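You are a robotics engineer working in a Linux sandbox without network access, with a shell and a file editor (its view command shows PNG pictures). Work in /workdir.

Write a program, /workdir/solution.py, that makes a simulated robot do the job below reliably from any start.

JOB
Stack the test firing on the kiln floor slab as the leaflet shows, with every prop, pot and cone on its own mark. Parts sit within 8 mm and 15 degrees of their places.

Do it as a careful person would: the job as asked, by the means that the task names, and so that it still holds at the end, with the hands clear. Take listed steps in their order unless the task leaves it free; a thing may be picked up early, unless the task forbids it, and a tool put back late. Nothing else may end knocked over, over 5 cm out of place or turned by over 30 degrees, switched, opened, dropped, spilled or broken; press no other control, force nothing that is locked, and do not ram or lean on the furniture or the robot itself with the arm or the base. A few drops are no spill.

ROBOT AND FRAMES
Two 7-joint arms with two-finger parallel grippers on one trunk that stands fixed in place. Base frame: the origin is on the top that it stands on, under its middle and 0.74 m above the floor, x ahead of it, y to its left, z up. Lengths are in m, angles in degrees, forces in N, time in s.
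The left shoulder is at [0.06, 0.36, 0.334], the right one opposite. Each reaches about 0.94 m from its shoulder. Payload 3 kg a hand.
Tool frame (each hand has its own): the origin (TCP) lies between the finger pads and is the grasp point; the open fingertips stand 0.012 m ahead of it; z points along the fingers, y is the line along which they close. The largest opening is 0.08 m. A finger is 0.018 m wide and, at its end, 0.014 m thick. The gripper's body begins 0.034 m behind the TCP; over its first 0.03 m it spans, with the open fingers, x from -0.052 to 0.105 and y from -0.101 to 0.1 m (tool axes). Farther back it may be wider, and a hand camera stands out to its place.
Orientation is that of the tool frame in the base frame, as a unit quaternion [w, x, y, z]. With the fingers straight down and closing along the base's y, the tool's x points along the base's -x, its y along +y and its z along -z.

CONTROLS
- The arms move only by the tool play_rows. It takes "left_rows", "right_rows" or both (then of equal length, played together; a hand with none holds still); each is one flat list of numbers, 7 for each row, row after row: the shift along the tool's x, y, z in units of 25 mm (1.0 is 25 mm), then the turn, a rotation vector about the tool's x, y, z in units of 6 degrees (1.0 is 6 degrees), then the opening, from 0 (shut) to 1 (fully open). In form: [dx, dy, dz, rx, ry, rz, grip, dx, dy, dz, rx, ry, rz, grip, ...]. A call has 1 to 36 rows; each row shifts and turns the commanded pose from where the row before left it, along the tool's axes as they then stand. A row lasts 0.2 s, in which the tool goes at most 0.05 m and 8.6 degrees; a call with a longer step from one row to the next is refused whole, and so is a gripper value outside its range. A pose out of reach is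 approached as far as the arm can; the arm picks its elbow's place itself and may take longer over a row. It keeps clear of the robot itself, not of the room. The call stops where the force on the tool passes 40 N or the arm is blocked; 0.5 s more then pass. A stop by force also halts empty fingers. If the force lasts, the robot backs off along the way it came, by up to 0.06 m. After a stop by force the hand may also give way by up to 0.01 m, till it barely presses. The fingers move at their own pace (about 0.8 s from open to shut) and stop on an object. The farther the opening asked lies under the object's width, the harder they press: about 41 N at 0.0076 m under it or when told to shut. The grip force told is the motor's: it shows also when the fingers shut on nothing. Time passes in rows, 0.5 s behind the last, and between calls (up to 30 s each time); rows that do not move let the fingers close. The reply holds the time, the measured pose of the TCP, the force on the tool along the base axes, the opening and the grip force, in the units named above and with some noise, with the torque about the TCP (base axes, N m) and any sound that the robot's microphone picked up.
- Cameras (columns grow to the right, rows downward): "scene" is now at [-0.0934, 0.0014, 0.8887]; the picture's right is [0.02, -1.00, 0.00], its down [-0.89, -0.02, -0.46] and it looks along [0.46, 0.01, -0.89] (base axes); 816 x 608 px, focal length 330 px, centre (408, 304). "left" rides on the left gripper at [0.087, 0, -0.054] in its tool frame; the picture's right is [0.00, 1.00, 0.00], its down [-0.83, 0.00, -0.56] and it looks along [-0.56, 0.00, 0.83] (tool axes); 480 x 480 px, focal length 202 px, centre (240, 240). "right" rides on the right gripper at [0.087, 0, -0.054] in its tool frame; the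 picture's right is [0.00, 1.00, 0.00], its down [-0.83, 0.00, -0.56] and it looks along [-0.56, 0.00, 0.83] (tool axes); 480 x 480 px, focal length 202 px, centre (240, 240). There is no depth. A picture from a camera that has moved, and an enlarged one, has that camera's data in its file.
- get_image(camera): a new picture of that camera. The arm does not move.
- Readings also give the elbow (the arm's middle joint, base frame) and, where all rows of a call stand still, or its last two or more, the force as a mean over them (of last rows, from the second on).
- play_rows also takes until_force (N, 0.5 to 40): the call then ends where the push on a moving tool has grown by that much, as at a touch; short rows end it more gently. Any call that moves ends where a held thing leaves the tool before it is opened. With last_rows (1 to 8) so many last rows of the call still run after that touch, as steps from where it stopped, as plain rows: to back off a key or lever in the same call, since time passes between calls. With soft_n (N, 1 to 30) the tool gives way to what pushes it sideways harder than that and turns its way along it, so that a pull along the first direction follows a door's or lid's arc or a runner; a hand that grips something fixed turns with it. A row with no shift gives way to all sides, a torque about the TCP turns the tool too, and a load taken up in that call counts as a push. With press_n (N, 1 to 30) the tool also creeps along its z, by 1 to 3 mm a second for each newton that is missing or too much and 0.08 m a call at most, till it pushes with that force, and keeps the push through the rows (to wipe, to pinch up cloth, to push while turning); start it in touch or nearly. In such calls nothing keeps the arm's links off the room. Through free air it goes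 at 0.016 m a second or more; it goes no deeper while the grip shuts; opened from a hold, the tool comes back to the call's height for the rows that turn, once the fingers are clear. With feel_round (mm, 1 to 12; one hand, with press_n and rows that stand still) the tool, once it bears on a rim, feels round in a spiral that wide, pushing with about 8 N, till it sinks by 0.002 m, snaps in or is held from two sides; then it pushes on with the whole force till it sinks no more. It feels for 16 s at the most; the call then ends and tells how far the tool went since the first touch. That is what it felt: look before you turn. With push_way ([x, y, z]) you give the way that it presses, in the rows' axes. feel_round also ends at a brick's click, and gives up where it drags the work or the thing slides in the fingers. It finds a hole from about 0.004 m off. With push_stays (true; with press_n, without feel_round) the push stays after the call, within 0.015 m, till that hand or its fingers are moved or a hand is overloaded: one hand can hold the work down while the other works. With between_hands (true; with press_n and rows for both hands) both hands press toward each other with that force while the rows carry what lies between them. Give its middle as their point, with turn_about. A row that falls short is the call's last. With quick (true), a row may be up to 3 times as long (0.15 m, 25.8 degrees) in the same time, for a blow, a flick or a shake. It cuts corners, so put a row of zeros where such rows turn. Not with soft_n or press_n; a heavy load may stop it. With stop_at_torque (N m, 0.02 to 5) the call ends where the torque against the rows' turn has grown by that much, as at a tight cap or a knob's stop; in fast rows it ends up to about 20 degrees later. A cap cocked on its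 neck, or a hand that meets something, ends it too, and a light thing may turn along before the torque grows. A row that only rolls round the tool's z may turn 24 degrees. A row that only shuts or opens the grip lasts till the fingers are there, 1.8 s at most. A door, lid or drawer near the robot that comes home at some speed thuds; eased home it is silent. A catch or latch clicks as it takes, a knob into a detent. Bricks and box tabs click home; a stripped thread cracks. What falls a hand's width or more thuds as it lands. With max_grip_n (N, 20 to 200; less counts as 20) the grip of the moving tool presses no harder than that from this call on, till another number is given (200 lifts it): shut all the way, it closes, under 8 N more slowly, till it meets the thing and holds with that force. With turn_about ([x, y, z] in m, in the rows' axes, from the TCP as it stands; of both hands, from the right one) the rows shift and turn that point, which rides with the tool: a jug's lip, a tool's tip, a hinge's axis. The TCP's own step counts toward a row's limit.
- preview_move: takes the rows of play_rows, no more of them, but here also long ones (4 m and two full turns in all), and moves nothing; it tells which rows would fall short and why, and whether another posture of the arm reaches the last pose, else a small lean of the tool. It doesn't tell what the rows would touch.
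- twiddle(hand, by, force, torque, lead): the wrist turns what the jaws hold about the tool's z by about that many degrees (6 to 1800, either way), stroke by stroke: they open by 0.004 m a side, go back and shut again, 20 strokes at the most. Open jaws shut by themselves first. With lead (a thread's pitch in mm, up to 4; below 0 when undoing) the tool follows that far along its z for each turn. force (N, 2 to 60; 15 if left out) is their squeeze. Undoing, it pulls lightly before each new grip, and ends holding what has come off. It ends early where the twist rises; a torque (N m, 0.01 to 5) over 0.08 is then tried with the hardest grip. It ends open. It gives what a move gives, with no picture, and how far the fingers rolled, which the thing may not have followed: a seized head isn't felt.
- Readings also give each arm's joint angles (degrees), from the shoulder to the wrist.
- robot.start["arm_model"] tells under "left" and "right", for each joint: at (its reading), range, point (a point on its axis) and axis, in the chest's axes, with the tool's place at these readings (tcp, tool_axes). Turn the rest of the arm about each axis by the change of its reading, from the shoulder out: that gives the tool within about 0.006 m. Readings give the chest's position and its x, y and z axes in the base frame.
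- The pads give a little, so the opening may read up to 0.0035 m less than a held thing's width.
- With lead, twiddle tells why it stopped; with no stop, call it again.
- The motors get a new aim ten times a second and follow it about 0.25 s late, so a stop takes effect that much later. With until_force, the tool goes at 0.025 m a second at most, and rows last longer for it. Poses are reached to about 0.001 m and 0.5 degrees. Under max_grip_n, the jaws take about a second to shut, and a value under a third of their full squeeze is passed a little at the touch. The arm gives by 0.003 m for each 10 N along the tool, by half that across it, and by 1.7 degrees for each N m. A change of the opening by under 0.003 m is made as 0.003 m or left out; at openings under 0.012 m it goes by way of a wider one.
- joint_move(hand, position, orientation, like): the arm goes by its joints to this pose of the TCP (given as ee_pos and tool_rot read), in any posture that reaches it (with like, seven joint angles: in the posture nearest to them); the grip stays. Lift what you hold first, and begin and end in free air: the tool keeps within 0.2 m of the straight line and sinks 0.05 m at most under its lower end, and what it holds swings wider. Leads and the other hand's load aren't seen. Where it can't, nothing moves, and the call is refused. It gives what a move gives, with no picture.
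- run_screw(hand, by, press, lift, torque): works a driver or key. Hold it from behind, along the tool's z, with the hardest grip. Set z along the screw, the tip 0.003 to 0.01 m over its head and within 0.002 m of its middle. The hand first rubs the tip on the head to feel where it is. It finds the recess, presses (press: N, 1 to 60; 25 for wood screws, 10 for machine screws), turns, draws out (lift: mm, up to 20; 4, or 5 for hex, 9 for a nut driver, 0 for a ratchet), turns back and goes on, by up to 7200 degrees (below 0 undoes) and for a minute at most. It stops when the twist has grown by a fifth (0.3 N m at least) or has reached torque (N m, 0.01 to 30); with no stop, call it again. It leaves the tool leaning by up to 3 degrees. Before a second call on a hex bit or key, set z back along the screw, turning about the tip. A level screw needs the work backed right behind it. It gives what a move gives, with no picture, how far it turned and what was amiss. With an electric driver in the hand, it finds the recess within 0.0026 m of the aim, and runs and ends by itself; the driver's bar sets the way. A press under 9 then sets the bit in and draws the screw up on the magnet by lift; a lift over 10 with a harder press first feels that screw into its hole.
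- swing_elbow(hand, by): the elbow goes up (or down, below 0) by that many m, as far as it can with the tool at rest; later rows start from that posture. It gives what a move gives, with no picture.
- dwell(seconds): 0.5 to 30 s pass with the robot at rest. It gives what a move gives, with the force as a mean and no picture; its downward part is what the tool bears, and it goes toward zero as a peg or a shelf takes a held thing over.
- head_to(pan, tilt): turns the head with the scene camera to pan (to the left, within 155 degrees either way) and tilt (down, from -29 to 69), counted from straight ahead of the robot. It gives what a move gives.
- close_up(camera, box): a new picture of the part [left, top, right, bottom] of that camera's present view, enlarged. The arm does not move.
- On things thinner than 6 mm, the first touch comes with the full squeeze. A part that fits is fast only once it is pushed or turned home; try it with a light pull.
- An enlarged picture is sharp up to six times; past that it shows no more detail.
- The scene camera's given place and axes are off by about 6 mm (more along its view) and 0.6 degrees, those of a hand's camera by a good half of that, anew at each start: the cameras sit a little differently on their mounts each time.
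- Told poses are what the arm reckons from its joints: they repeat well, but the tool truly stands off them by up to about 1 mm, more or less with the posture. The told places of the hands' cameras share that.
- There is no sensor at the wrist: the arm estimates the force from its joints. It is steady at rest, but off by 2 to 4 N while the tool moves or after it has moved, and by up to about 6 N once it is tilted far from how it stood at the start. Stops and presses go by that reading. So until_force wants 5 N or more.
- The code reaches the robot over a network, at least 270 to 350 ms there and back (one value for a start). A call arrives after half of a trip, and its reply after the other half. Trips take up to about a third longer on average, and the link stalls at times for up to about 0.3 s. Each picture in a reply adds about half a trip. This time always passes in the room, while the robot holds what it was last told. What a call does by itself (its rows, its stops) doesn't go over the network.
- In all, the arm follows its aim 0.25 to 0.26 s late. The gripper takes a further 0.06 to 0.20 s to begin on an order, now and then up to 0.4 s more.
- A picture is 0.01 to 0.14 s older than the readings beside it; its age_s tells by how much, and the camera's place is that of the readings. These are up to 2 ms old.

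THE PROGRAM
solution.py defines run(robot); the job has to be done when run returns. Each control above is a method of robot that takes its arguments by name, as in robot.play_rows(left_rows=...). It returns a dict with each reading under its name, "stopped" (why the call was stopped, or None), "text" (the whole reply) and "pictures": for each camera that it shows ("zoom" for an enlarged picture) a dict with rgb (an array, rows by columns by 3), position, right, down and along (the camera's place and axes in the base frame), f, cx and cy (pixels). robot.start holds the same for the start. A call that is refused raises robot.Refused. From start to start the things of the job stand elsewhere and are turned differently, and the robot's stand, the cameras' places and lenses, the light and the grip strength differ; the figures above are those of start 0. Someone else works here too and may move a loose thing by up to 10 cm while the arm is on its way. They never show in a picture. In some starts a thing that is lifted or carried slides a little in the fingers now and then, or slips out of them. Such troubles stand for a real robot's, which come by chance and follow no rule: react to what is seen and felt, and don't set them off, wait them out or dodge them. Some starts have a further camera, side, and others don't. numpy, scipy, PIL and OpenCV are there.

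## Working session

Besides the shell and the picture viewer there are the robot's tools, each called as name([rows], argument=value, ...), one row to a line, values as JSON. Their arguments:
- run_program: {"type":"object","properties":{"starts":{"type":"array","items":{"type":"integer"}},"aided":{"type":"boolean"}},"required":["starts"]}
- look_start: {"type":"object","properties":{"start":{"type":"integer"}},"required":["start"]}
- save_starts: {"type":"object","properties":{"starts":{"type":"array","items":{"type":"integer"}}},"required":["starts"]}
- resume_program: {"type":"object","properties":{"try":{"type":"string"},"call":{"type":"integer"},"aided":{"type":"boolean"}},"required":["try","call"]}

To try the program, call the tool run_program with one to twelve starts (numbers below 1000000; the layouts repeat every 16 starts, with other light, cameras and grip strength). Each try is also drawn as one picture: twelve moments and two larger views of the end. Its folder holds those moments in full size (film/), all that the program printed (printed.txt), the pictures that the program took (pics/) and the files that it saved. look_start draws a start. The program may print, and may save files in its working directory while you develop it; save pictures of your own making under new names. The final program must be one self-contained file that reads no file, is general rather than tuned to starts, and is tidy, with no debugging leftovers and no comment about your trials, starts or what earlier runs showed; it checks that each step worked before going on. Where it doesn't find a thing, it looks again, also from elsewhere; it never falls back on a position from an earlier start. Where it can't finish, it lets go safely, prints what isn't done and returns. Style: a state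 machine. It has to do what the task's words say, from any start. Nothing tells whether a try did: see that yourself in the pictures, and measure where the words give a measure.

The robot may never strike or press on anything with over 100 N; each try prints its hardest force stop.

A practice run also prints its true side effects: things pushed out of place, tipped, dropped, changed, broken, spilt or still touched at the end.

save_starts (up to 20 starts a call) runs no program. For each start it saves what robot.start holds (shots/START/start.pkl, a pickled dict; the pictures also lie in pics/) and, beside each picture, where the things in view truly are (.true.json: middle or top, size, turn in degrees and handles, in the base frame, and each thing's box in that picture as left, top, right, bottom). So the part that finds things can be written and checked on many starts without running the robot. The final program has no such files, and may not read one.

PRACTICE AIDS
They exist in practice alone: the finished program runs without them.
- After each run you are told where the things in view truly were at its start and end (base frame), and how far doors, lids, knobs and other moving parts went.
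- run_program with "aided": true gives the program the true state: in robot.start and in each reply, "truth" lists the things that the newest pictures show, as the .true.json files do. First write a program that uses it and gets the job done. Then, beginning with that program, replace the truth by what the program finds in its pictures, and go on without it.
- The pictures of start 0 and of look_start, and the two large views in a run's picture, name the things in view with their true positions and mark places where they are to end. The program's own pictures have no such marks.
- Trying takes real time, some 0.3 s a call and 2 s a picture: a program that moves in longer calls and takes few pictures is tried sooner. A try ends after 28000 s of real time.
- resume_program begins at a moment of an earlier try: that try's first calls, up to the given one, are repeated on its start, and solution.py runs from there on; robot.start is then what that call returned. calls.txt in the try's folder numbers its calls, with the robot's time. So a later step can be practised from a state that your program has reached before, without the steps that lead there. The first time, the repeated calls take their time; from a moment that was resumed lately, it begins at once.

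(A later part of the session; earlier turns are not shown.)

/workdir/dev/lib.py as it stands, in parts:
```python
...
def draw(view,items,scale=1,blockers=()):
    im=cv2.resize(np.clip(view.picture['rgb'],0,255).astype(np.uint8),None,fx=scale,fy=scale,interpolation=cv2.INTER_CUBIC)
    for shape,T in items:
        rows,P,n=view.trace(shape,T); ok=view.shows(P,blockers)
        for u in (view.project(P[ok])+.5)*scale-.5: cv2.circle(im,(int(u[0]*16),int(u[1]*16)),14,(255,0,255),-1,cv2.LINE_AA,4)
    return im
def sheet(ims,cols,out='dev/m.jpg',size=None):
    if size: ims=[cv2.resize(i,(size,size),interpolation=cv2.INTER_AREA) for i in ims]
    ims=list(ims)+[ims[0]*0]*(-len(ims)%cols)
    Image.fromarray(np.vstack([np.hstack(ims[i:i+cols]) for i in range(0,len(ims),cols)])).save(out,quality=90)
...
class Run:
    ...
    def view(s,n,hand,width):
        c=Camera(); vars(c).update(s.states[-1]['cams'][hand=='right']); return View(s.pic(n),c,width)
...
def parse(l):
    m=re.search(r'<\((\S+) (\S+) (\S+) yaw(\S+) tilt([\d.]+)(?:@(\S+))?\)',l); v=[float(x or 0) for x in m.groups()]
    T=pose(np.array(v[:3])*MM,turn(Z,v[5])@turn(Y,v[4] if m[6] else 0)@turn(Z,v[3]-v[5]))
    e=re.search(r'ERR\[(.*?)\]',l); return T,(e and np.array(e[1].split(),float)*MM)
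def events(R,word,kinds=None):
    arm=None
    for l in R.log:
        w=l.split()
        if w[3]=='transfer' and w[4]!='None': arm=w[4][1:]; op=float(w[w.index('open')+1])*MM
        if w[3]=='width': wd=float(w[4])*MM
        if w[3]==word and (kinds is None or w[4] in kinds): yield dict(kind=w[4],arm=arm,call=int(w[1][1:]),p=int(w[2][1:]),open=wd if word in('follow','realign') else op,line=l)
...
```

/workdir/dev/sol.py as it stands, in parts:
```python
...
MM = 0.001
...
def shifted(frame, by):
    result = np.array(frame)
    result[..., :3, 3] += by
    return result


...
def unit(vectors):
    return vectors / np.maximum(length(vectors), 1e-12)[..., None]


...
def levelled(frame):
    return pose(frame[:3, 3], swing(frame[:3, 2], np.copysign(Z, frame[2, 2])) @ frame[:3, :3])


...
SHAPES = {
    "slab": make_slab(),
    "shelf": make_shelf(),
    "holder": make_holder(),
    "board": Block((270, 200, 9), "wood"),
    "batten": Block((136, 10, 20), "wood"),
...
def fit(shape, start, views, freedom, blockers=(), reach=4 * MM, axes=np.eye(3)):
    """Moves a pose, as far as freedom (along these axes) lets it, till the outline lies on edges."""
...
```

```bash
cd /workdir && cat > dev/t15.py <<'E'
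from lib import *
R=Run('017_start14'); ims=[]
for e in events(R,'follow',['teal','pink']):
    if e['p'] in (156,201,210,211,253,200):
        T,err=parse(e['line']); T=levelled(shifted(T,-err)) if e['p']!=200 else T; v=R.view(e['p'],e['arm'],e['open']); sh=SHAPES[e['kind']]
        s=fit(sh,T,[v],np.array([.01,.01,3e-4,.01,.01,.01]),(),3*MM); print(e['p'],fmt(s),(s.pose-T)[:3,3]/MM,unit(T[:3,3]-v.eye)); ims.append(draw(v,[(sh,s.pose)]))
sheet(ims,3,size=420)
E
python3 dev/t15.py
```

```text
156 <(634.8 -28.8 75.0 yaw105 tilt0.2) e1.00 c1.00 s1.00> [-0.17 -0.81  0.04] [-0.03  0.1  -0.99]
200 <(615.5 -83.3 53.0 yaw71 tilt89.4@-15) e0.89 c1.00 s1.00> [ 3.75 -1.06 -0.02] [-0.96  0.25 -0.09]
201 <(633.7 -87.2 75.0 yaw136 tilt0.5) e1.00 c1.00 s1.00> [-0.28 -1.18  0.  ] [-0.05  0.07 -1.  ]
210 <(633.3 -26.3 74.0 yaw105 tilt0.8) e0.75 c1.00 s0.88> [-0.71 -1.33  0.03] [-0.05  0.15 -0.99]
211 <(633.5 -26.4 119.0 yaw105 tilt0.9) e0.76 c1.00 s0.88> [-0.46 -0.36  0.02] [-0.05  0.14 -0.99]
253 <(635.3 -29.1 73.0 yaw112 tilt0.2) e0.98 c1.00 s0.98> [-0.75 -1.07  0.03] [-0.02  0.07 -1.  ]
```

View /workdir/dev/m.jpg

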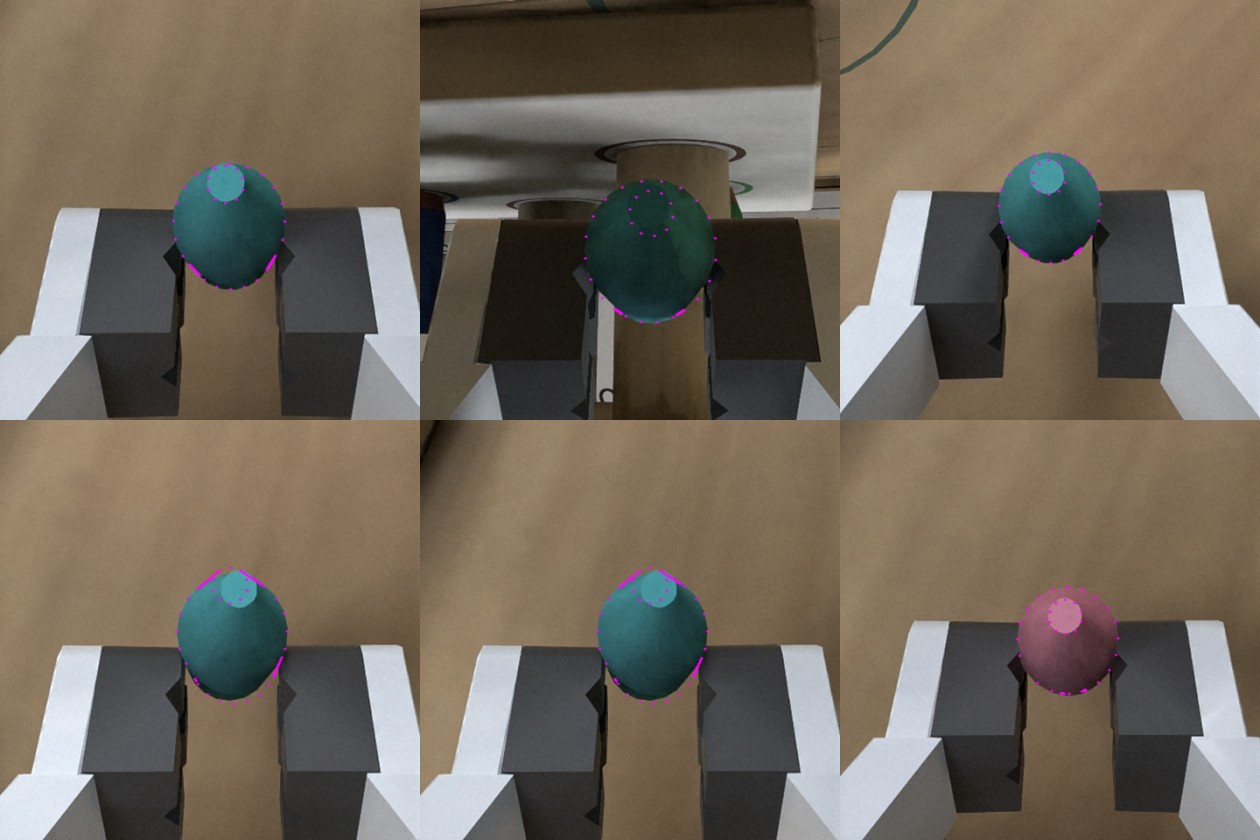

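```bash
cd /workdir && ls && wc -l src/* && cat build.sh && cat src/1_shapes.py src/2_vision.py
```

```text
build.sh
dev
pics
runs
shots
solution.py
src
start0
  346 src/1_shapes.py
  344 src/2_vision.py
  368 src/3_table.py
  214 src/4_arms.py
  250 src/5_planner.py
  312 src/6_job.py
   70 src/7_dev.py
   34 src/8_drop.py
 1938 total
# sh build.sh -> dev build (with log); sh build.sh final -> without the debug lines
cd /workdir; cat src/[1-7]*.py > dev/sol.py
if [ "$1" = final ]; then cat src/[1-6]*.py | grep -v '#D$' > solution.py; else cp dev/sol.py solution.py; fi
"""Stacks the test firing on the kiln floor slab, in the order of the leaflet.

Things are found by fitting their known shapes to edges in the hand cameras' pictures.
Every grasp and path is checked against a model of the table's contents, and every
placing is looked at afterwards. The state machine is the class Job at the end.

Poses are 4 x 4 matrices in the base frame; lengths are in m and angles in degrees.
"""
from collections import namedtuple
from enum import Enum, auto
from functools import cached_property, lru_cache
from itertools import chain, islice, product

import cv2
import numpy as np
from scipy.optimize import least_squares
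from scipy.spatial import ConvexHull
from scipy.spatial.transform import Rotation

MM = 0.001
X, Y, Z = np.eye(3)


# ---------------------------------------------------------------- geometry

def pose(position=(0, 0, 0), rotation=np.eye(3)):
    result = np.zeros(np.broadcast_shapes(np.shape(position)[:-1], np.shape(rotation)[:-2]) + (4, 4))
    result[..., :3, :3], result[..., :3, 3], result[..., 3, 3] = rotation, position, 1
    return result


def turn(axis, degrees):
    return Rotation.from_rotvec(np.multiply.outer(np.radians(degrees), axis)).as_matrix()


def inverse(frame):
    return np.linalg.inv(frame)


def apply(frame, points):
    """Points given in a frame (or in each of a stack of frames), in the frame's parent."""
    return points @ np.swapaxes(frame[..., :3, :3], -1, -2) + frame[..., None, :3, 3]


def shifted(frame, by):
    result = np.array(frame)
    result[..., :3, 3] += by
    return result


def length(vectors):
    return np.linalg.norm(vectors, axis=-1)


def unit(vectors):
    return vectors / np.maximum(length(vectors), 1e-12)[..., None]


def dot(a, b):
    return np.sum(a * b, axis=-1)


def angle(a, b):
    return np.degrees(np.arccos(np.clip(dot(unit(a), unit(b)), -1, 1)))


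def wrap(degrees, middle=0.0):
    return (degrees - middle + 180) % 360 - 180 + middle


def heading(vector):
    return np.degrees(np.arctan2(vector[..., 1], vector[..., 0]))


def swing(a, b):
    """The least rotation that takes direction a to direction b."""
    return turn(unit(np.cross(a, b) + 1e-9 * Y), angle(a, b))


def levelled(frame):
    return pose(frame[:3, 3], swing(frame[:3, 2], np.copysign(Z, frame[2, 2])) @ frame[:3, :3])


def distance(a, b):
    return length(a[..., :3, 3] - b[..., :3, 3])


def grid(*axes):
    return np.stack(np.meshgrid(*axes, indexing="ij"), -1).reshape(-1, len(axes)).astype(float)


def spaced(start, end, gap):
    return np.linspace(start, end, int(np.ceil(np.linalg.norm(np.subtract(end, start)) / gap)) + 1)


def padded(points, margin):
    return (points[:, None] + grid(*[(-margin, margin)] * 3)).reshape(-1, 3)


class Solid:
    """A convex body, held as the planes around it."""

    def __init__(self, points):
        self.hull = ConvexHull(points)
        self.corners = points[self.hull.vertices]
        self.planes = np.unique(self.hull.equations.round(5), axis=0)
        self.low, self.high = points.min(0), points.max(0)

    @cached_property
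    def sides(self):
        return ConvexHull(self.corners[:, :2]).equations

    def ribs(self, gap):
        """Points along the edges."""
        pairs = np.unique(np.sort(self.hull.simplices[:, [[0, 1], [1, 2], [2, 0]]].reshape(-1, 2)), axis=0)
        return np.vstack([self.corners] + [spaced(a, b, gap)[1:-1] for a, b in self.hull.points[pairs]])

    def gap(self, points):
        """A lower bound of each point's distance; below zero inside."""
        sides = np.maximum(np.maximum(self.low - points, points - self.high), 0)
        planes = (points @ self.planes[:, :3].T + self.planes[:, 3]).max(-1)
        return np.where(planes > 0, np.maximum(planes, length(sides)), planes)

    def least_gap(self, clouds, limit):
        """The least gap of each cloud of points, or the limit where all are farther off."""
        gaps = np.full(clouds.shape[:-1], float(limit))
        close = ((clouds > self.low - limit) & (clouds < self.high + limit)).all(-1)
        gaps[close] = self.gap(clouds[close])
        return gaps.min(-1)

    def covers(self, points, margin=0.0):
        """Which points lie within the outline, seen from above."""
        return (points[:, :2] @ self.sides[:, :2].T + self.sides[:, 2]).max(1) < margin

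    def hides(self, points, eye):
        rays = eye - points
        start = points @ self.planes[:, :3].T + self.planes[:, 3] - 0.6 * MM
        slope = unit(rays) @ self.planes[:, :3].T + 1e-12
        enter = np.where(slope < 0, -start / slope, -np.inf).max(1)
        leave = np.where(slope > 0, -start / slope, np.inf).min(1)
        return np.maximum(enter, 4 * MM) < np.minimum(leave, length(rays))


# ---------------------------------------------------------------- shapes
# An outline is an array with one row for each point of an edge: the point, the edge's
# direction, a weight, and for a printed line half its width. A shape's origin is its middle.

def edge_rows(points, directions, weight=1.0, half_width=0.0):
    rows = np.empty((len(points), 8))
    rows[:, :3], rows[:, 3:6], rows[:, 6], rows[:, 7] = points, directions, weight, half_width
    return rows


def circle(centre, radius, weight=1.0, half_width=0.0):
    around = np.linspace(0, 2 * np.pi, int(np.clip(np.pi * radius / MM, 10, 72)), endpoint=False)
    out = np.outer(np.cos(around), X) + np.outer(np.sin(around), Y)
    return edge_rows(centre + radius * out, np.cross(Z, out), weight, half_width)


def segment(a, b, weight=1.0, half_width=0.0):
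    count = int(np.clip(length(b - a) / (2 * MM), 1, 36))
    return edge_rows(a + np.outer((np.arange(count) + 0.5) / count, b - a), unit(b - a), weight, half_width)


class Shape:
    """What all shapes share: marks on top, and coloured patches on the surface."""
    round = False
    marks = np.empty((0, 8))
    spots = ()

    def outline(self, eye):
        rows = self.edges(eye)
        return np.vstack([rows, self.marks]) if eye[2] > self.height / 2 else rows

    def patches(self, eye):
        """Pairs of a colour and the points that show it to this eye."""
        return self.faces(eye) + (list(self.spots) if eye[2] > self.height / 2 else [])

    def rest_height(self, rotation):
        return -(self.hull @ rotation[2]).min()

    def twist(self, a, b):
        """How far two poses are turned from each other; a round shape's spin doesn't count."""
        return angle(a[:3, :3].T, b[:3, :3].T)[2 * self.round:].max()


class Turned(Shape):
    """A round shape, from its outer and inner profile: (radius, height) in mm, upward.

    The foot is the height up to which it is bare clay; lying down, its axis rises by the lean.
    """
    round = True

    def __init__(self, outer, inner, colour, foot=0.0, lean=0.0):
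        self.height, self.lean = outer[-1][1] * MM, lean
        self.outer = np.array(outer) * MM - [0, self.height / 2]
        self.inner = np.array(inner or [(0, outer[-1][1])]) * MM - [0, self.height / 2]
        self.colour, self.foot = colour, foot * MM - self.height / 2
        self.radius = self.outer[:, 0].max()
        bore = self.inner[0, 0] if self.inner[0, 1] == self.outer[0, 1] else 0.0
        self.profile = np.vstack([[bore, -self.height / 2], self.outer, self.inner[::-1]])
        self.normals = unit(np.diff(self.profile, axis=0))[:, ::-1] * [1, -1]
        spokes = turn(Z, np.arange(0, 360, 22.5)) @ X
        self.hull = np.vstack([spokes * r + Z * z for r, z in self.outer])
        levels = spaced(-self.height / 2, self.height / 2, 12 * MM)
        self.skin = np.vstack([circle(Z * z, self.radius_at(z))[::1 if self.radius > 0.03 else 3, :3] for z in levels])
        self.rings = [circle(Z * z, r) for r, z in self.profile]
        samples = [(spokes * r + Z * z, spokes * normal[0] + Z * normal[1])
                   for a, b, normal in zip(self.profile, self.profile[1:], self.normals) if normal[0] > -0.5
                   for r, z in spaced(a, b, min(4 * MM, length(b - a) / 2))[1:-1:2]]
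        self.samples, self.sample_normals = (np.vstack(part) for part in zip(*samples))

    def radius_at(self, z):
        return np.interp(z, self.outer[:, 1], self.outer[:, 0], left=0, right=0)

    def unshaded(self, points, eye):
        steps = np.arange(2, 62, 1.5)[:, None, None] * MM
        probes = points + steps * unit(eye - points)
        r, z = np.hypot(probes[..., 0], probes[..., 1]), probes[..., 2]
        hollow = np.interp(z, self.inner[:, 1], self.inner[:, 0], left=-1)
        return ~((r < self.radius_at(z) - 0.05 * MM) & (r > hollow)).any(0)

    def edges(self, eye):
        parts = []
        bored = self.profile[0, 0] > 0
        normals = np.vstack([self.normals[-1], self.normals])
        for index, ((r, z), ring) in enumerate(zip(self.profile[:-1], self.rings)):
            before, after = normals[index], normals[index + 1]
            if index or bored:
                sight = np.c_[ring[:, :2] @ eye[:2] / r - r, np.full(len(ring), eye[2] - z)]
                first, second = sight @ before > 0, sight @ after > 0
                if before[0] * after[1] > before[1] * after[0]:
                    parts.append(ring[first != second])
                if (before @ after < 0.6 and before[0] > -0.5) or (index == 0) or abs(z - self.foot) < 1e-6:
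                    parts.append(ring[first & second] * [1, 1, 1, 1, 1, 1, 0.6, 1])
            if after[0] > 0.1:
                cosine = (after[0] * r - after[1] * (eye[2] - z)) / (after[0] * length(eye[:2]) + 1e-9)
                if abs(cosine) < 1:
                    top = self.profile[index + 1]
                    for side in np.radians(heading(eye)) + np.array([-1, 1]) * np.arccos(cosine):
                        out = np.array([np.cos(side), np.sin(side), 0])
                        parts.append(segment(out * r + Z * z, out * top[0] + Z * top[1]))
        rows = np.vstack(parts)
        return rows[self.unshaded(rows[:, :3], eye)]

    def faces(self, eye):
        shown = (dot(unit(eye - self.samples), self.sample_normals) > 0.35) & self.unshaded(self.samples, eye)
        bare = (self.samples[:, 2] < self.foot - 1e-6) & (self.sample_normals[:, 2] < 0.5)
        return [(self.colour, self.samples[shown & ~bare]), ("clay", self.samples[shown & bare])]


class Block(Shape):
    """A box, from its size in mm."""

    def __init__(self, size, colour, weight=1.0):
        self.half = np.array(size) * MM / 2
        self.height, self.radius, self.colour = size[2] * MM, length(self.half[:2]), colour
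        self.hull = grid(*[(-h, h) for h in self.half])
        lattice = grid(*[spaced(-h, h, max(7 * MM, h / 6)) for h in self.half])
        self.skin = lattice[(np.abs(lattice) > self.half - 1e-6).any(1)]
        sides = [sign * axis for axis in (X, Y, Z) for sign in (-1, 1)]
        self.rims = [(a, b, segment((a + b - np.cross(a, b)) * self.half, (a + b + np.cross(a, b)) * self.half, weight))
                     for index, a in enumerate(sides) for b in sides[:index] if a @ b == 0]
        inside = grid(*[(-0.75, -0.3, 0.3, 0.75)] * 3)
        self.sides = [(side, np.unique(inside * (side == 0) + side, axis=0) * self.half) for side in sides]

    def facing(self, side, eye):
        return side @ unit(eye - side * self.half)

    def edges(self, eye):
        seen = [((self.facing(a, eye) > 0) * 1 + (self.facing(b, eye) > 0), rows) for a, b, rows in self.rims]
        return np.vstack([np.empty((0, 8))] + [rows * [1, 1, 1, 1, 1, 1, 1 / count, 1] for count, rows in seen if count])

    def faces(self, eye):
        area = [self.facing(side, eye) / abs(side @ self.half) for side, _ in self.sides]
        return [(self.colour, self.sides[np.argmax(area)][1])]


def print_rings(shape, rings):
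    """Adds printed rings, given as (colour, x, y, radius) in mm, to a shape's top."""
    for colour, x, y, radius in rings:
        ring = circle(np.array([x * MM, y * MM, shape.height / 2 + 0.3 * MM]), radius * MM, half_width=1.1 * MM)
        shape.marks = np.vstack([shape.marks, ring])


SLAB_RINGS = [("blue", -27, 47, 18.2), ("green", -27, -47, 18.2),
              ("prop", -56, 0, 17.7), ("prop", 28, 48.5, 17.7), ("prop", 28, -48.5, 17.7)]
SHELF_RINGS = [("yellow", -26, 42, 18.2), ("red", -26, -42, 18.2)]
HOLDER_MARK = 46
CONE_HOLES = [("teal", 30), ("white", 0), ("pink", -30)]
HOLE_DEPTH = 11 * MM


def make_slab():
    slab = Block((170, 170, 18), "grey", weight=0.2)
    print_rings(slab, SLAB_RINGS)
    return slab


def make_shelf():
    shelf = Turned([(74.8, 0), (74.8, 8)], [(18, 0), (18, 8)], "grey")
    shelf.round = False
    for ring in shelf.rings:
        ring[:, 6] = 0.3
    print_rings(shelf, SHELF_RINGS)
    corners = np.array([[HOLDER_MARK + 17.3 * x, 48.2 * y, 4.3] for x, y in ((-1, -1), (-1, 1), (1, 1), (1, -1))]) * MM
    frame = [segment(corners[k - 1], corners[k], half_width=0.75 * MM) for k in range(4)]
    shelf.marks = np.vstack([shelf.marks] + frame)
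    return shelf


def make_holder():
    holder = Block((28, 90, 16), "grey", weight=0.5)
    holder.marks = np.vstack([circle(np.array([0, y, 8]) * MM, 7.05 * MM, weight=1.5) for _, y in CONE_HOLES])
    holder.spots = [(colour, grid([10.7, 12], y + np.array([-4, -1.5, 1.5, 4]), [8]) * MM)
                    for colour, y in CONE_HOLES if colour != "white"]
    return holder


def make_prop():
    """A prop has the table's colour, so its top rim and its dark bore count for more than its sides."""
    prop = Turned([(13.9, 0), (13.9, 60)], [(6.8, 0), (6.8, 60)], "wood")
    prop.rings[2][:, 6], prop.rings[3][:, 6] = 3, 6
    return prop


CONE_PROFILE = [(5.6, 0), (6.42, 1), (6.42, 28), (1.5, 56)]
SHAPES = {
    "slab": make_slab(),
    "shelf": make_shelf(),
    "holder": make_holder(),
    "board": Block((270, 200, 9), "wood"),
    "batten": Block((136, 10, 20), "wood"),
    "leaflet": Block((297, 420, 3), "grey"),
    "prop": make_prop(),
    "blue": Turned([(14.1, 0), (15.9, 5.2), (16.5, 40)], [(0, 4), (12.4, 4.1), (12.9, 40)], "blue", foot=5.2),
    "green": Turned([(13, 0), (15, 5.2), (17.2, 18.7), (15.9, 28.2), (9, 39), (10, 47)],
                    [(0, 4), (5.9, 4.1), (6.4, 47)], "green", foot=5.2),
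    "yellow": Turned([(14.1, 0), (16.9, 5.2), (17, 29.6), (13.5, 35.2), (14.5, 42)],
                     [(0, 4), (10.4, 4.1), (10.9, 42)], "yellow", foot=5.2),
    "red": Turned([(12.7, 0), (13.8, 5.4), (17.6, 27.7), (19, 27.8), (19.2, 38)],
                  [(0, 4), (11, 4.1), (15.8, 38)], "red", foot=5.4, lean=9),
< truncated lines 365-450 >
...rgb"].astype(np.float32), (0, 0), 0.8) / self.camera.white

    @cached_property
    def features(self):
        """Log brightness, two colour contrasts, and the log of the darkest channel."""
        red, green, blue = cv2.split(np.log(self.smooth + 40))
        return cv2.merge([(red + green + blue) / 3, red - green, green - blue, np.minimum(np.minimum(red, green), blue)])

    @cached_property
    def faintest(self):
        """The weakest step that counts as an edge in this picture's grain."""
        steps = length(self.features[::3, 2:, :3] - self.features[::3, :-2, :3])
        return max(0.014, 1.5 * float(np.percentile(steps, 40)))

    @cached_property
    def clear(self):
        """Which pixels of the flattened picture are neither its border nor the gripper."""
        clear = np.pad(np.ones(self.size[::-1] - 2, np.uint8), 1)
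        for solid in self.gripper:
            cv2.fillConvexPoly(clear, cv2.convexHull(np.clip(self.project(solid.corners), -9999, 9999).astype(np.int32)), 0)
        return clear.ravel() > 0

    def mask(self, colour):
        if colour not in self.cache:
            hue, saturation, _ = cv2.split(cv2.cvtColor(self.smooth + 1, cv2.COLOR_RGB2HSV))
            middle, spread, least, most = COLOURS[colour]
            self.cache[colour] = (np.abs(wrap(hue - middle)) <= spread) & (saturation >= least) & (saturation <= most)
        return self.cache[colour]

    def edge_maps(self, slack):
        """For eight directions, how clearly an edge lies within so many pixels (0 to 255)."""
        if slack not in self.cache:
            if slack:
                disc = cv2.getStructuringElement(cv2.MORPH_ELLIPSE, (2 * slack + 1,) * 2)
                maps = [cv2.GaussianBlur(cv2.dilate(sharp, disc), (0, 0), 0.6 * slack) for sharp in self.edge_maps(0)]
            else:
                du, dv = (cv2.Sobel(self.features[..., :3], -1, k, 1 - k, scale=0.25) for k in (1, 0))
                uu, uv, vv = dot(du, du), dot(du, dv), dot(dv, dv)
                whole = uu + vv + 1e-9
                strength = 255 * whole / (whole + (1.8 * self.faintest) ** 2)
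                maps = [(strength * ((uu * c * c + 2 * uv * c * s + vv * s * s) / whole) ** 6).astype(np.uint8)
                        for c, s, _ in (turn(Z, np.arange(8) * 22.5) @ X).tolist()]
            self.cache[slack] = np.array(maps)
        return self.cache[slack]

    def index(self, points):
        """Where points fall in the flattened picture."""
        pixels = np.clip(self.project(points) + 0.5, 0, self.size - 1).astype(np.int32)
        return pixels[..., 1] * self.size[0] + pixels[..., 0]

    def trace(self, shape, frame):
        """A shape's outline rows, their places in the room, and their normals in the picture."""
        rows = shape.outline((self.eye - frame[:3, 3]) @ frame[:3, :3])
        points = apply(frame, rows[:, :3])
        along = unit(self.project(apply(frame, rows[:, :3] + 1e-4 * rows[:, 3:6])) - self.project(points))
        return rows, points, along[:, ::-1] * [1, -1]


def find_edges(shape, frame, view, reach, blockers):
    """Seeks the picture's edges within reach of the outline of a shape at this pose."""
    rows, points, normals = view.trace(shape, frame)
    shown = view.shows(points, blockers)
    if shown.sum() < 8:
        return None
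    share = rows[shown, 6].sum() / rows[:, 6].sum()
    rows, points, normals = rows[shown], points[shown], normals[shown]
    pixels = view.project(points)
    scale = (points - view.eye) @ view.frame[:3, 2] / view.focal
    span = int(np.clip(reach / np.median(scale), 3, 40))
    steps = np.arange(-span - 2, span + 3)
    aside = normals[:, ::-1] * [1, -1] * np.clip(0.5 * MM / scale, 1, 3)[:, None]

    def slopes(middle):
        line = middle[:, None] + steps[:, None] * normals[:, None]
        values = sum(cv2.remap(view.features, (line + k * aside[:, None]).astype(np.float32), None,
                               cv2.INTER_LINEAR, borderMode=cv2.BORDER_REPLICATE) for k in (-1, 0, 1)) / 3
        return values[:, 2:] - values[:, :-2]

    strength = length(slopes(pixels)[..., :3])
    printed = rows[:, 7] > 0
    if printed.any():
        border = view.project(apply(frame, rows[:, :3] + rows[:, 7:] * np.cross(Z, rows[:, 3:6])))
        half = np.maximum(np.abs(dot(border - pixels, normals)), 1)[:, None] * normals
        falling, rising = -slopes(pixels - half)[..., 3], slopes(pixels + half)[..., 3]
        strength[printed] = np.sqrt(np.maximum(falling, 0) * np.maximum(rising, 0))[printed]
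    before, peak, after = strength[:, :-2], strength[:, 1:-1], strength[:, 2:]
    offsets = steps[2:-2] + 0.5 * (after - before) / np.maximum(2 * peak - before - after, 1e-6)
    clearness = ((peak >= before) & (peak > after) & (peak > view.faintest)) * peak ** 2 / (peak ** 2 + (2.5 * view.faintest) ** 2)
    return Edges(rows[:, :3], pixels, normals, rows[:, 6], np.clip(offsets, -span, span) * scale[:, None], clearness, scale, share)


def drift(edges, frame, view, camera_frame=None):
    """How far each point of the outline lies from where its edges were sought, in m."""
    return dot(view.project(apply(frame, edges.points), camera_frame) - edges.pixels, edges.normals) * edges.scale


def match(edges, drifted, spread):
    """For each point of the outline, the way to the edges near it, and how sure that is."""
    ways = edges.offsets - np.reshape(drifted, (-1, 1))
    odds = edges.clearness * np.exp(-0.5 * (ways / np.maximum(spread, edges.scale)[:, None]) ** 2)
    total = odds.sum(1)
    return dot(odds, ways) / (total + 1e-9), total / (total + 0.2)


def fit(shape, start, views, freedom, blockers=(), reach=4 * MM, axes=np.eye(3)):
    """Moves a pose, as far as freedom (along these axes) lets it, till the outline lies on edges."""
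    frame, moved = start, np.zeros(6)
    while True:
        matches = [(view, find_edges(shape, frame, view, reach, blockers)) for view in views]
        matches = [(view, edges) for view, edges in matches if edges]
        views = [view for view, _ in matches]
        for _ in range(4):
            stiffness, pull = np.diag(freedom ** -2.0), -moved / freedom ** 2
            stiffness[3:, 3:] += shape.round * 1e9 * np.outer(frame[:3, 2] @ axes, frame[:3, 2] @ axes)
            for view, edges in matches:
                points = apply(frame, edges.points)
                slant = dot(edges.normals, edges.pixels - view.centre) / view.focal
                way = np.c_[edges.normals, -slant] @ view.frame[:3, :3].T
                slope = np.c_[way @ axes, np.cross(points - frame[:3, 3], way) @ axes]
                error, sureness = match(edges, drift(edges, frame, view), 0.4 * reach)
                weight = edges.weights * sureness / np.maximum(edges.scale, 1.5 * reach - 0.8 * MM) ** 2
                stiffness += slope.T @ (slope * weight[:, None])
                pull += slope.T @ (weight * error)
            moved += np.linalg.solve(stiffness, pull)
            frame = pose(start[:3, 3] + axes @ moved[:3], Rotation.from_rotvec(axes @ moved[3:]).as_matrix() @ start[:3, :3])
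        if reach < 1.0 * MM:
            return judge(shape, frame, views, blockers)
        reach *= 0.65


def judge(shape, frame, views, blockers=()):
    """How well the outline lies on edges all round, what share has the right colour, and how much is in view."""
    hits, tries, colour_hits, seen = np.zeros(8), np.zeros(8), np.zeros(2), 0.0
    for view in views:
        edges = find_edges(shape, frame, view, 1 * MM, blockers)
        if edges is None:
            continue
        seen = max(seen, edges.share)
        misses = edges.offsets / np.maximum(0.5 * MM, 1.3 * edges.scale)[:, None]
        close = (np.minimum(2 * edges.clearness, 1) / (1 + misses ** 4)).max(1)
        sectors = (heading(edges.pixels - view.project(frame[:3, 3])) // 45).astype(int) % 8
        hits += np.bincount(sectors, edges.weights * close, 8)
        tries += np.bincount(sectors, edges.weights, 8)
        for colour, points in shape.patches((view.eye - frame[:3, 3]) @ frame[:3, :3]):
            points = apply(frame, points)
            index = view.index(points[view.shows(points, blockers)])
            # In the shade, pale things take on the table's tint.
            shaded = 0.6 * (colour in ("white", "grey")) * view.mask("wood").ravel()[index]
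            colour_hits += np.maximum(view.mask(colour).ravel()[index], shaded).sum(), len(index)
    mean = hits.sum() / max(tries.sum(), 1)
    weakest = ((hits + np.roll(hits, 1) + 2 * mean) / (tries + np.roll(tries, 1) + 2)).min()
    return Sighting(frame, 0.6 * mean + 0.4 * weakest, colour_hits[0] / max(colour_hits[1], 1), seen)


def camouflage(shape, frame, views):
    """The share of a pose's near surroundings that has the shape's own colour."""
    around = apply(frame, shape.skin + 0.012 * unit(shape.skin * [1, 1, 0]))
    tints = np.concatenate([view.mask(shape.colour).ravel()[view.index(around[view.shows(around)])] for view in views])
    return tints.sum() / max(len(tints), 1)


def likeness(shape, frame, shifts, view, step):
    """For a pose moved by each shift: the shares of outline on edges, of it in view, of right colour, and of it in view."""
    rows, points, normals = view.trace(shape, frame)
    picked = np.searchsorted(np.cumsum(rows[:, 6]), (np.arange(48) + 0.5) / 48 * rows[:, 6].sum())
    layers = np.round(heading(normals[picked]) / 22.5).astype(int) % 8 * view.size.prod()
    depth = max((frame[:3, 3] + shifts.mean(0) - view.eye) @ view.frame[:3, 2], 0.05)
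    maps = view.edge_maps(2 ** int(np.clip(np.log2(0.9 * step * view.focal / depth), 0, 4)))
    index = view.index(shifts[:, None] + points[picked])
    shares = [(maps.ravel()[layers + index] * view.clear[index]).mean(1) / 255, view.clear[index].mean(1)]
    patches = [(colour, view.index(shifts[:, None] + apply(frame, patch[::3])))
               for colour, patch in shape.patches((view.eye - frame[:3, 3]) @ frame[:3, :3])]
    clear = np.hstack([view.clear[index] for _, index in patches])
    tinted = np.hstack([view.mask(colour).ravel()[index] for colour, index in patches])
    return shares + [(tinted & clear).mean(1), clear.mean(1)]


def scan(shape, rotations, places, views, step, blockers=(), count=6):
    """Tries a shape resting on each place in each rotation; gives the likeliest poses."""
    middles = places + Z * shape.rest_height(rotations[0])
    shown = np.array([view.shows(middles, blockers, border=-shape.radius * view.focal) for view in views])
    likely = np.zeros(len(middles), bool)
    for view, seen in zip(views, shown):
        window = (int((shape.radius + 0.01) * view.focal / view.eye[2]),) * 2
        likely |= seen & (cv2.blur(view.mask(shape.colour).astype(np.float32), window).ravel()[view.index(middles)] > 0.25)
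    if not likely.any():
        return []
    middles, shown = middles[likely], shown[:, likely]
    cells = np.floor(middles[:, :2] / (0.3 * min(length(view.eye - middles).min() for view in views))) @ [1, 1000]
    leads = []
    for cell in np.unique(cells):
        group, group_shown = middles[cells == cell], shown[:, cells == cell]
        for rotation in rotations:
            frame = pose(group.mean(0), rotation)
            sums = np.zeros((4, len(group)))
            for view, seen in zip(views, group_shown):
                if seen.any():
                    sums[:, seen] += likeness(shape, frame, group[seen] - frame[:3, 3], view, step)
            scores = sums[0] / (sums[1] + 0.25) * (0.3 + 0.7 * sums[2] / (sums[3] + 0.05))
            for _ in range(3):
                best = scores.argmax()
                leads.append((scores[best], pose(group[best], rotation)))
                scores[length(group - group[best]) < 6 * step] = 0
    chosen = []
    for score, frame in sorted(leads, key=lambda lead: -lead[0]):
        if len(chosen) == count or score < 0.15:
            break
        if all(distance(frame, other) > 5 * step or shape.twist(frame, other) > 40 for other in chosen):
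            chosen.append(frame)
    return chosen


def stitch(tiles):
    """One evenly exposed picture from overlapping enlargements, of which the first is the top left one."""
    corners = [(round(tiles[0]["cy"] - tile["cy"]), round(tiles[0]["cx"] - tile["cx"])) for tile in tiles]
    rows, columns, _ = tiles[0]["rgb"].shape
    whole = np.full((*np.max(corners, 0) + (rows, columns), 3), np.nan, np.float32)
    for tile, (top, left) in zip(tiles, corners):
        part = whole[top:top + rows, left:left + columns]
        shared = ~np.isnan(part)
        part[:] = tile["rgb"] * (part[shared].sum() / tile["rgb"][shared].sum() if shared.any() else 1.0)
    return {**tiles[0], "rgb": whole}


def balance_white(view, slab_pose):
    points = apply(slab_pose, grid(spaced(-0.07, 0.07, 0.01), spaced(-0.07, 0.07, 0.01), [0.009]))
    points = points[view.shows(points)]
    if len(points) > 50:
        white = np.median(view.picture["rgb"].reshape(-1, 3)[view.index(points)], axis=0)
        view.camera.white = (white / white.mean()).astype(np.float32)


def calibrate(views, rough):
    """Finds how a camera sits on its hand from its views of the level slab; gives the slab's pose, or None."""
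    slab, camera = SHAPES["slab"], views[0].camera
    places = grid(*[spaced(-0.025, 0.025, 2 * MM)] * 2, [0]) + rough[:3, 3] * [1, 1, 0]
    balance_white(views[0], rough)
    sightings = [(view, fit(slab, lead, [view], FREE, reach=6 * MM)) for view in map(View.renewed, views)
                 for lead in scan(slab, [levelled(rough)[:3, :3]], places, [view], 4 * MM, count=1)]
    note("cal", *[one for _, one in sightings])  #D
    good = [(view.told, inverse(view.frame) @ one.pose) for view, one in sightings if one.edges > 0.7 and one.seen > 0.8]
    if len(good) < 3:
        return None
    told, seen = map(np.array, zip(*good))

    def unpack(values):
        return (pose(values[:3], Rotation.from_rotvec(values[3:6], degrees=True).as_matrix()),
                pose([*values[6:8], slab.height / 2], turn(Z, values[8])))

    def errors(values):
        """Each in units of what is to be expected of it; depth is less sure than direction."""
        mount, frame = unpack(values)
        measured, rays = told @ mount @ seen, (frame - told)[:, :3, 3]
        off = (measured - frame)[:, :3, 3]
        off -= 0.7 * unit(rays) * dot(off, unit(rays))[:, None]
        askew = Rotation.from_matrix(measured[:, :3, :3] @ frame[:3, :3].T).as_rotvec(degrees=True)
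        misfit = np.c_[off / 0.0015, askew / [1.2, 1.2, 0.5]] / length(rays)[:, None]
        return np.r_[misfit.ravel(), values[:6] / [0.005, 0.005, 0.01, 0.4, 0.4, 0.4]]

    result = least_squares(errors, np.r_[np.zeros(6), rough[:2, 3], heading(rough[:3, 0])], loss="soft_l1", x_scale="jac")
    note("misfit", result.fun, "mount", result.x[:6] * [1e3, 1e3, 1e3, 1, 1, 1])  #D
    camera.mount, frame = unpack(result.x)
    return frame if np.median(np.abs(result.fun)) < 2 else None
```

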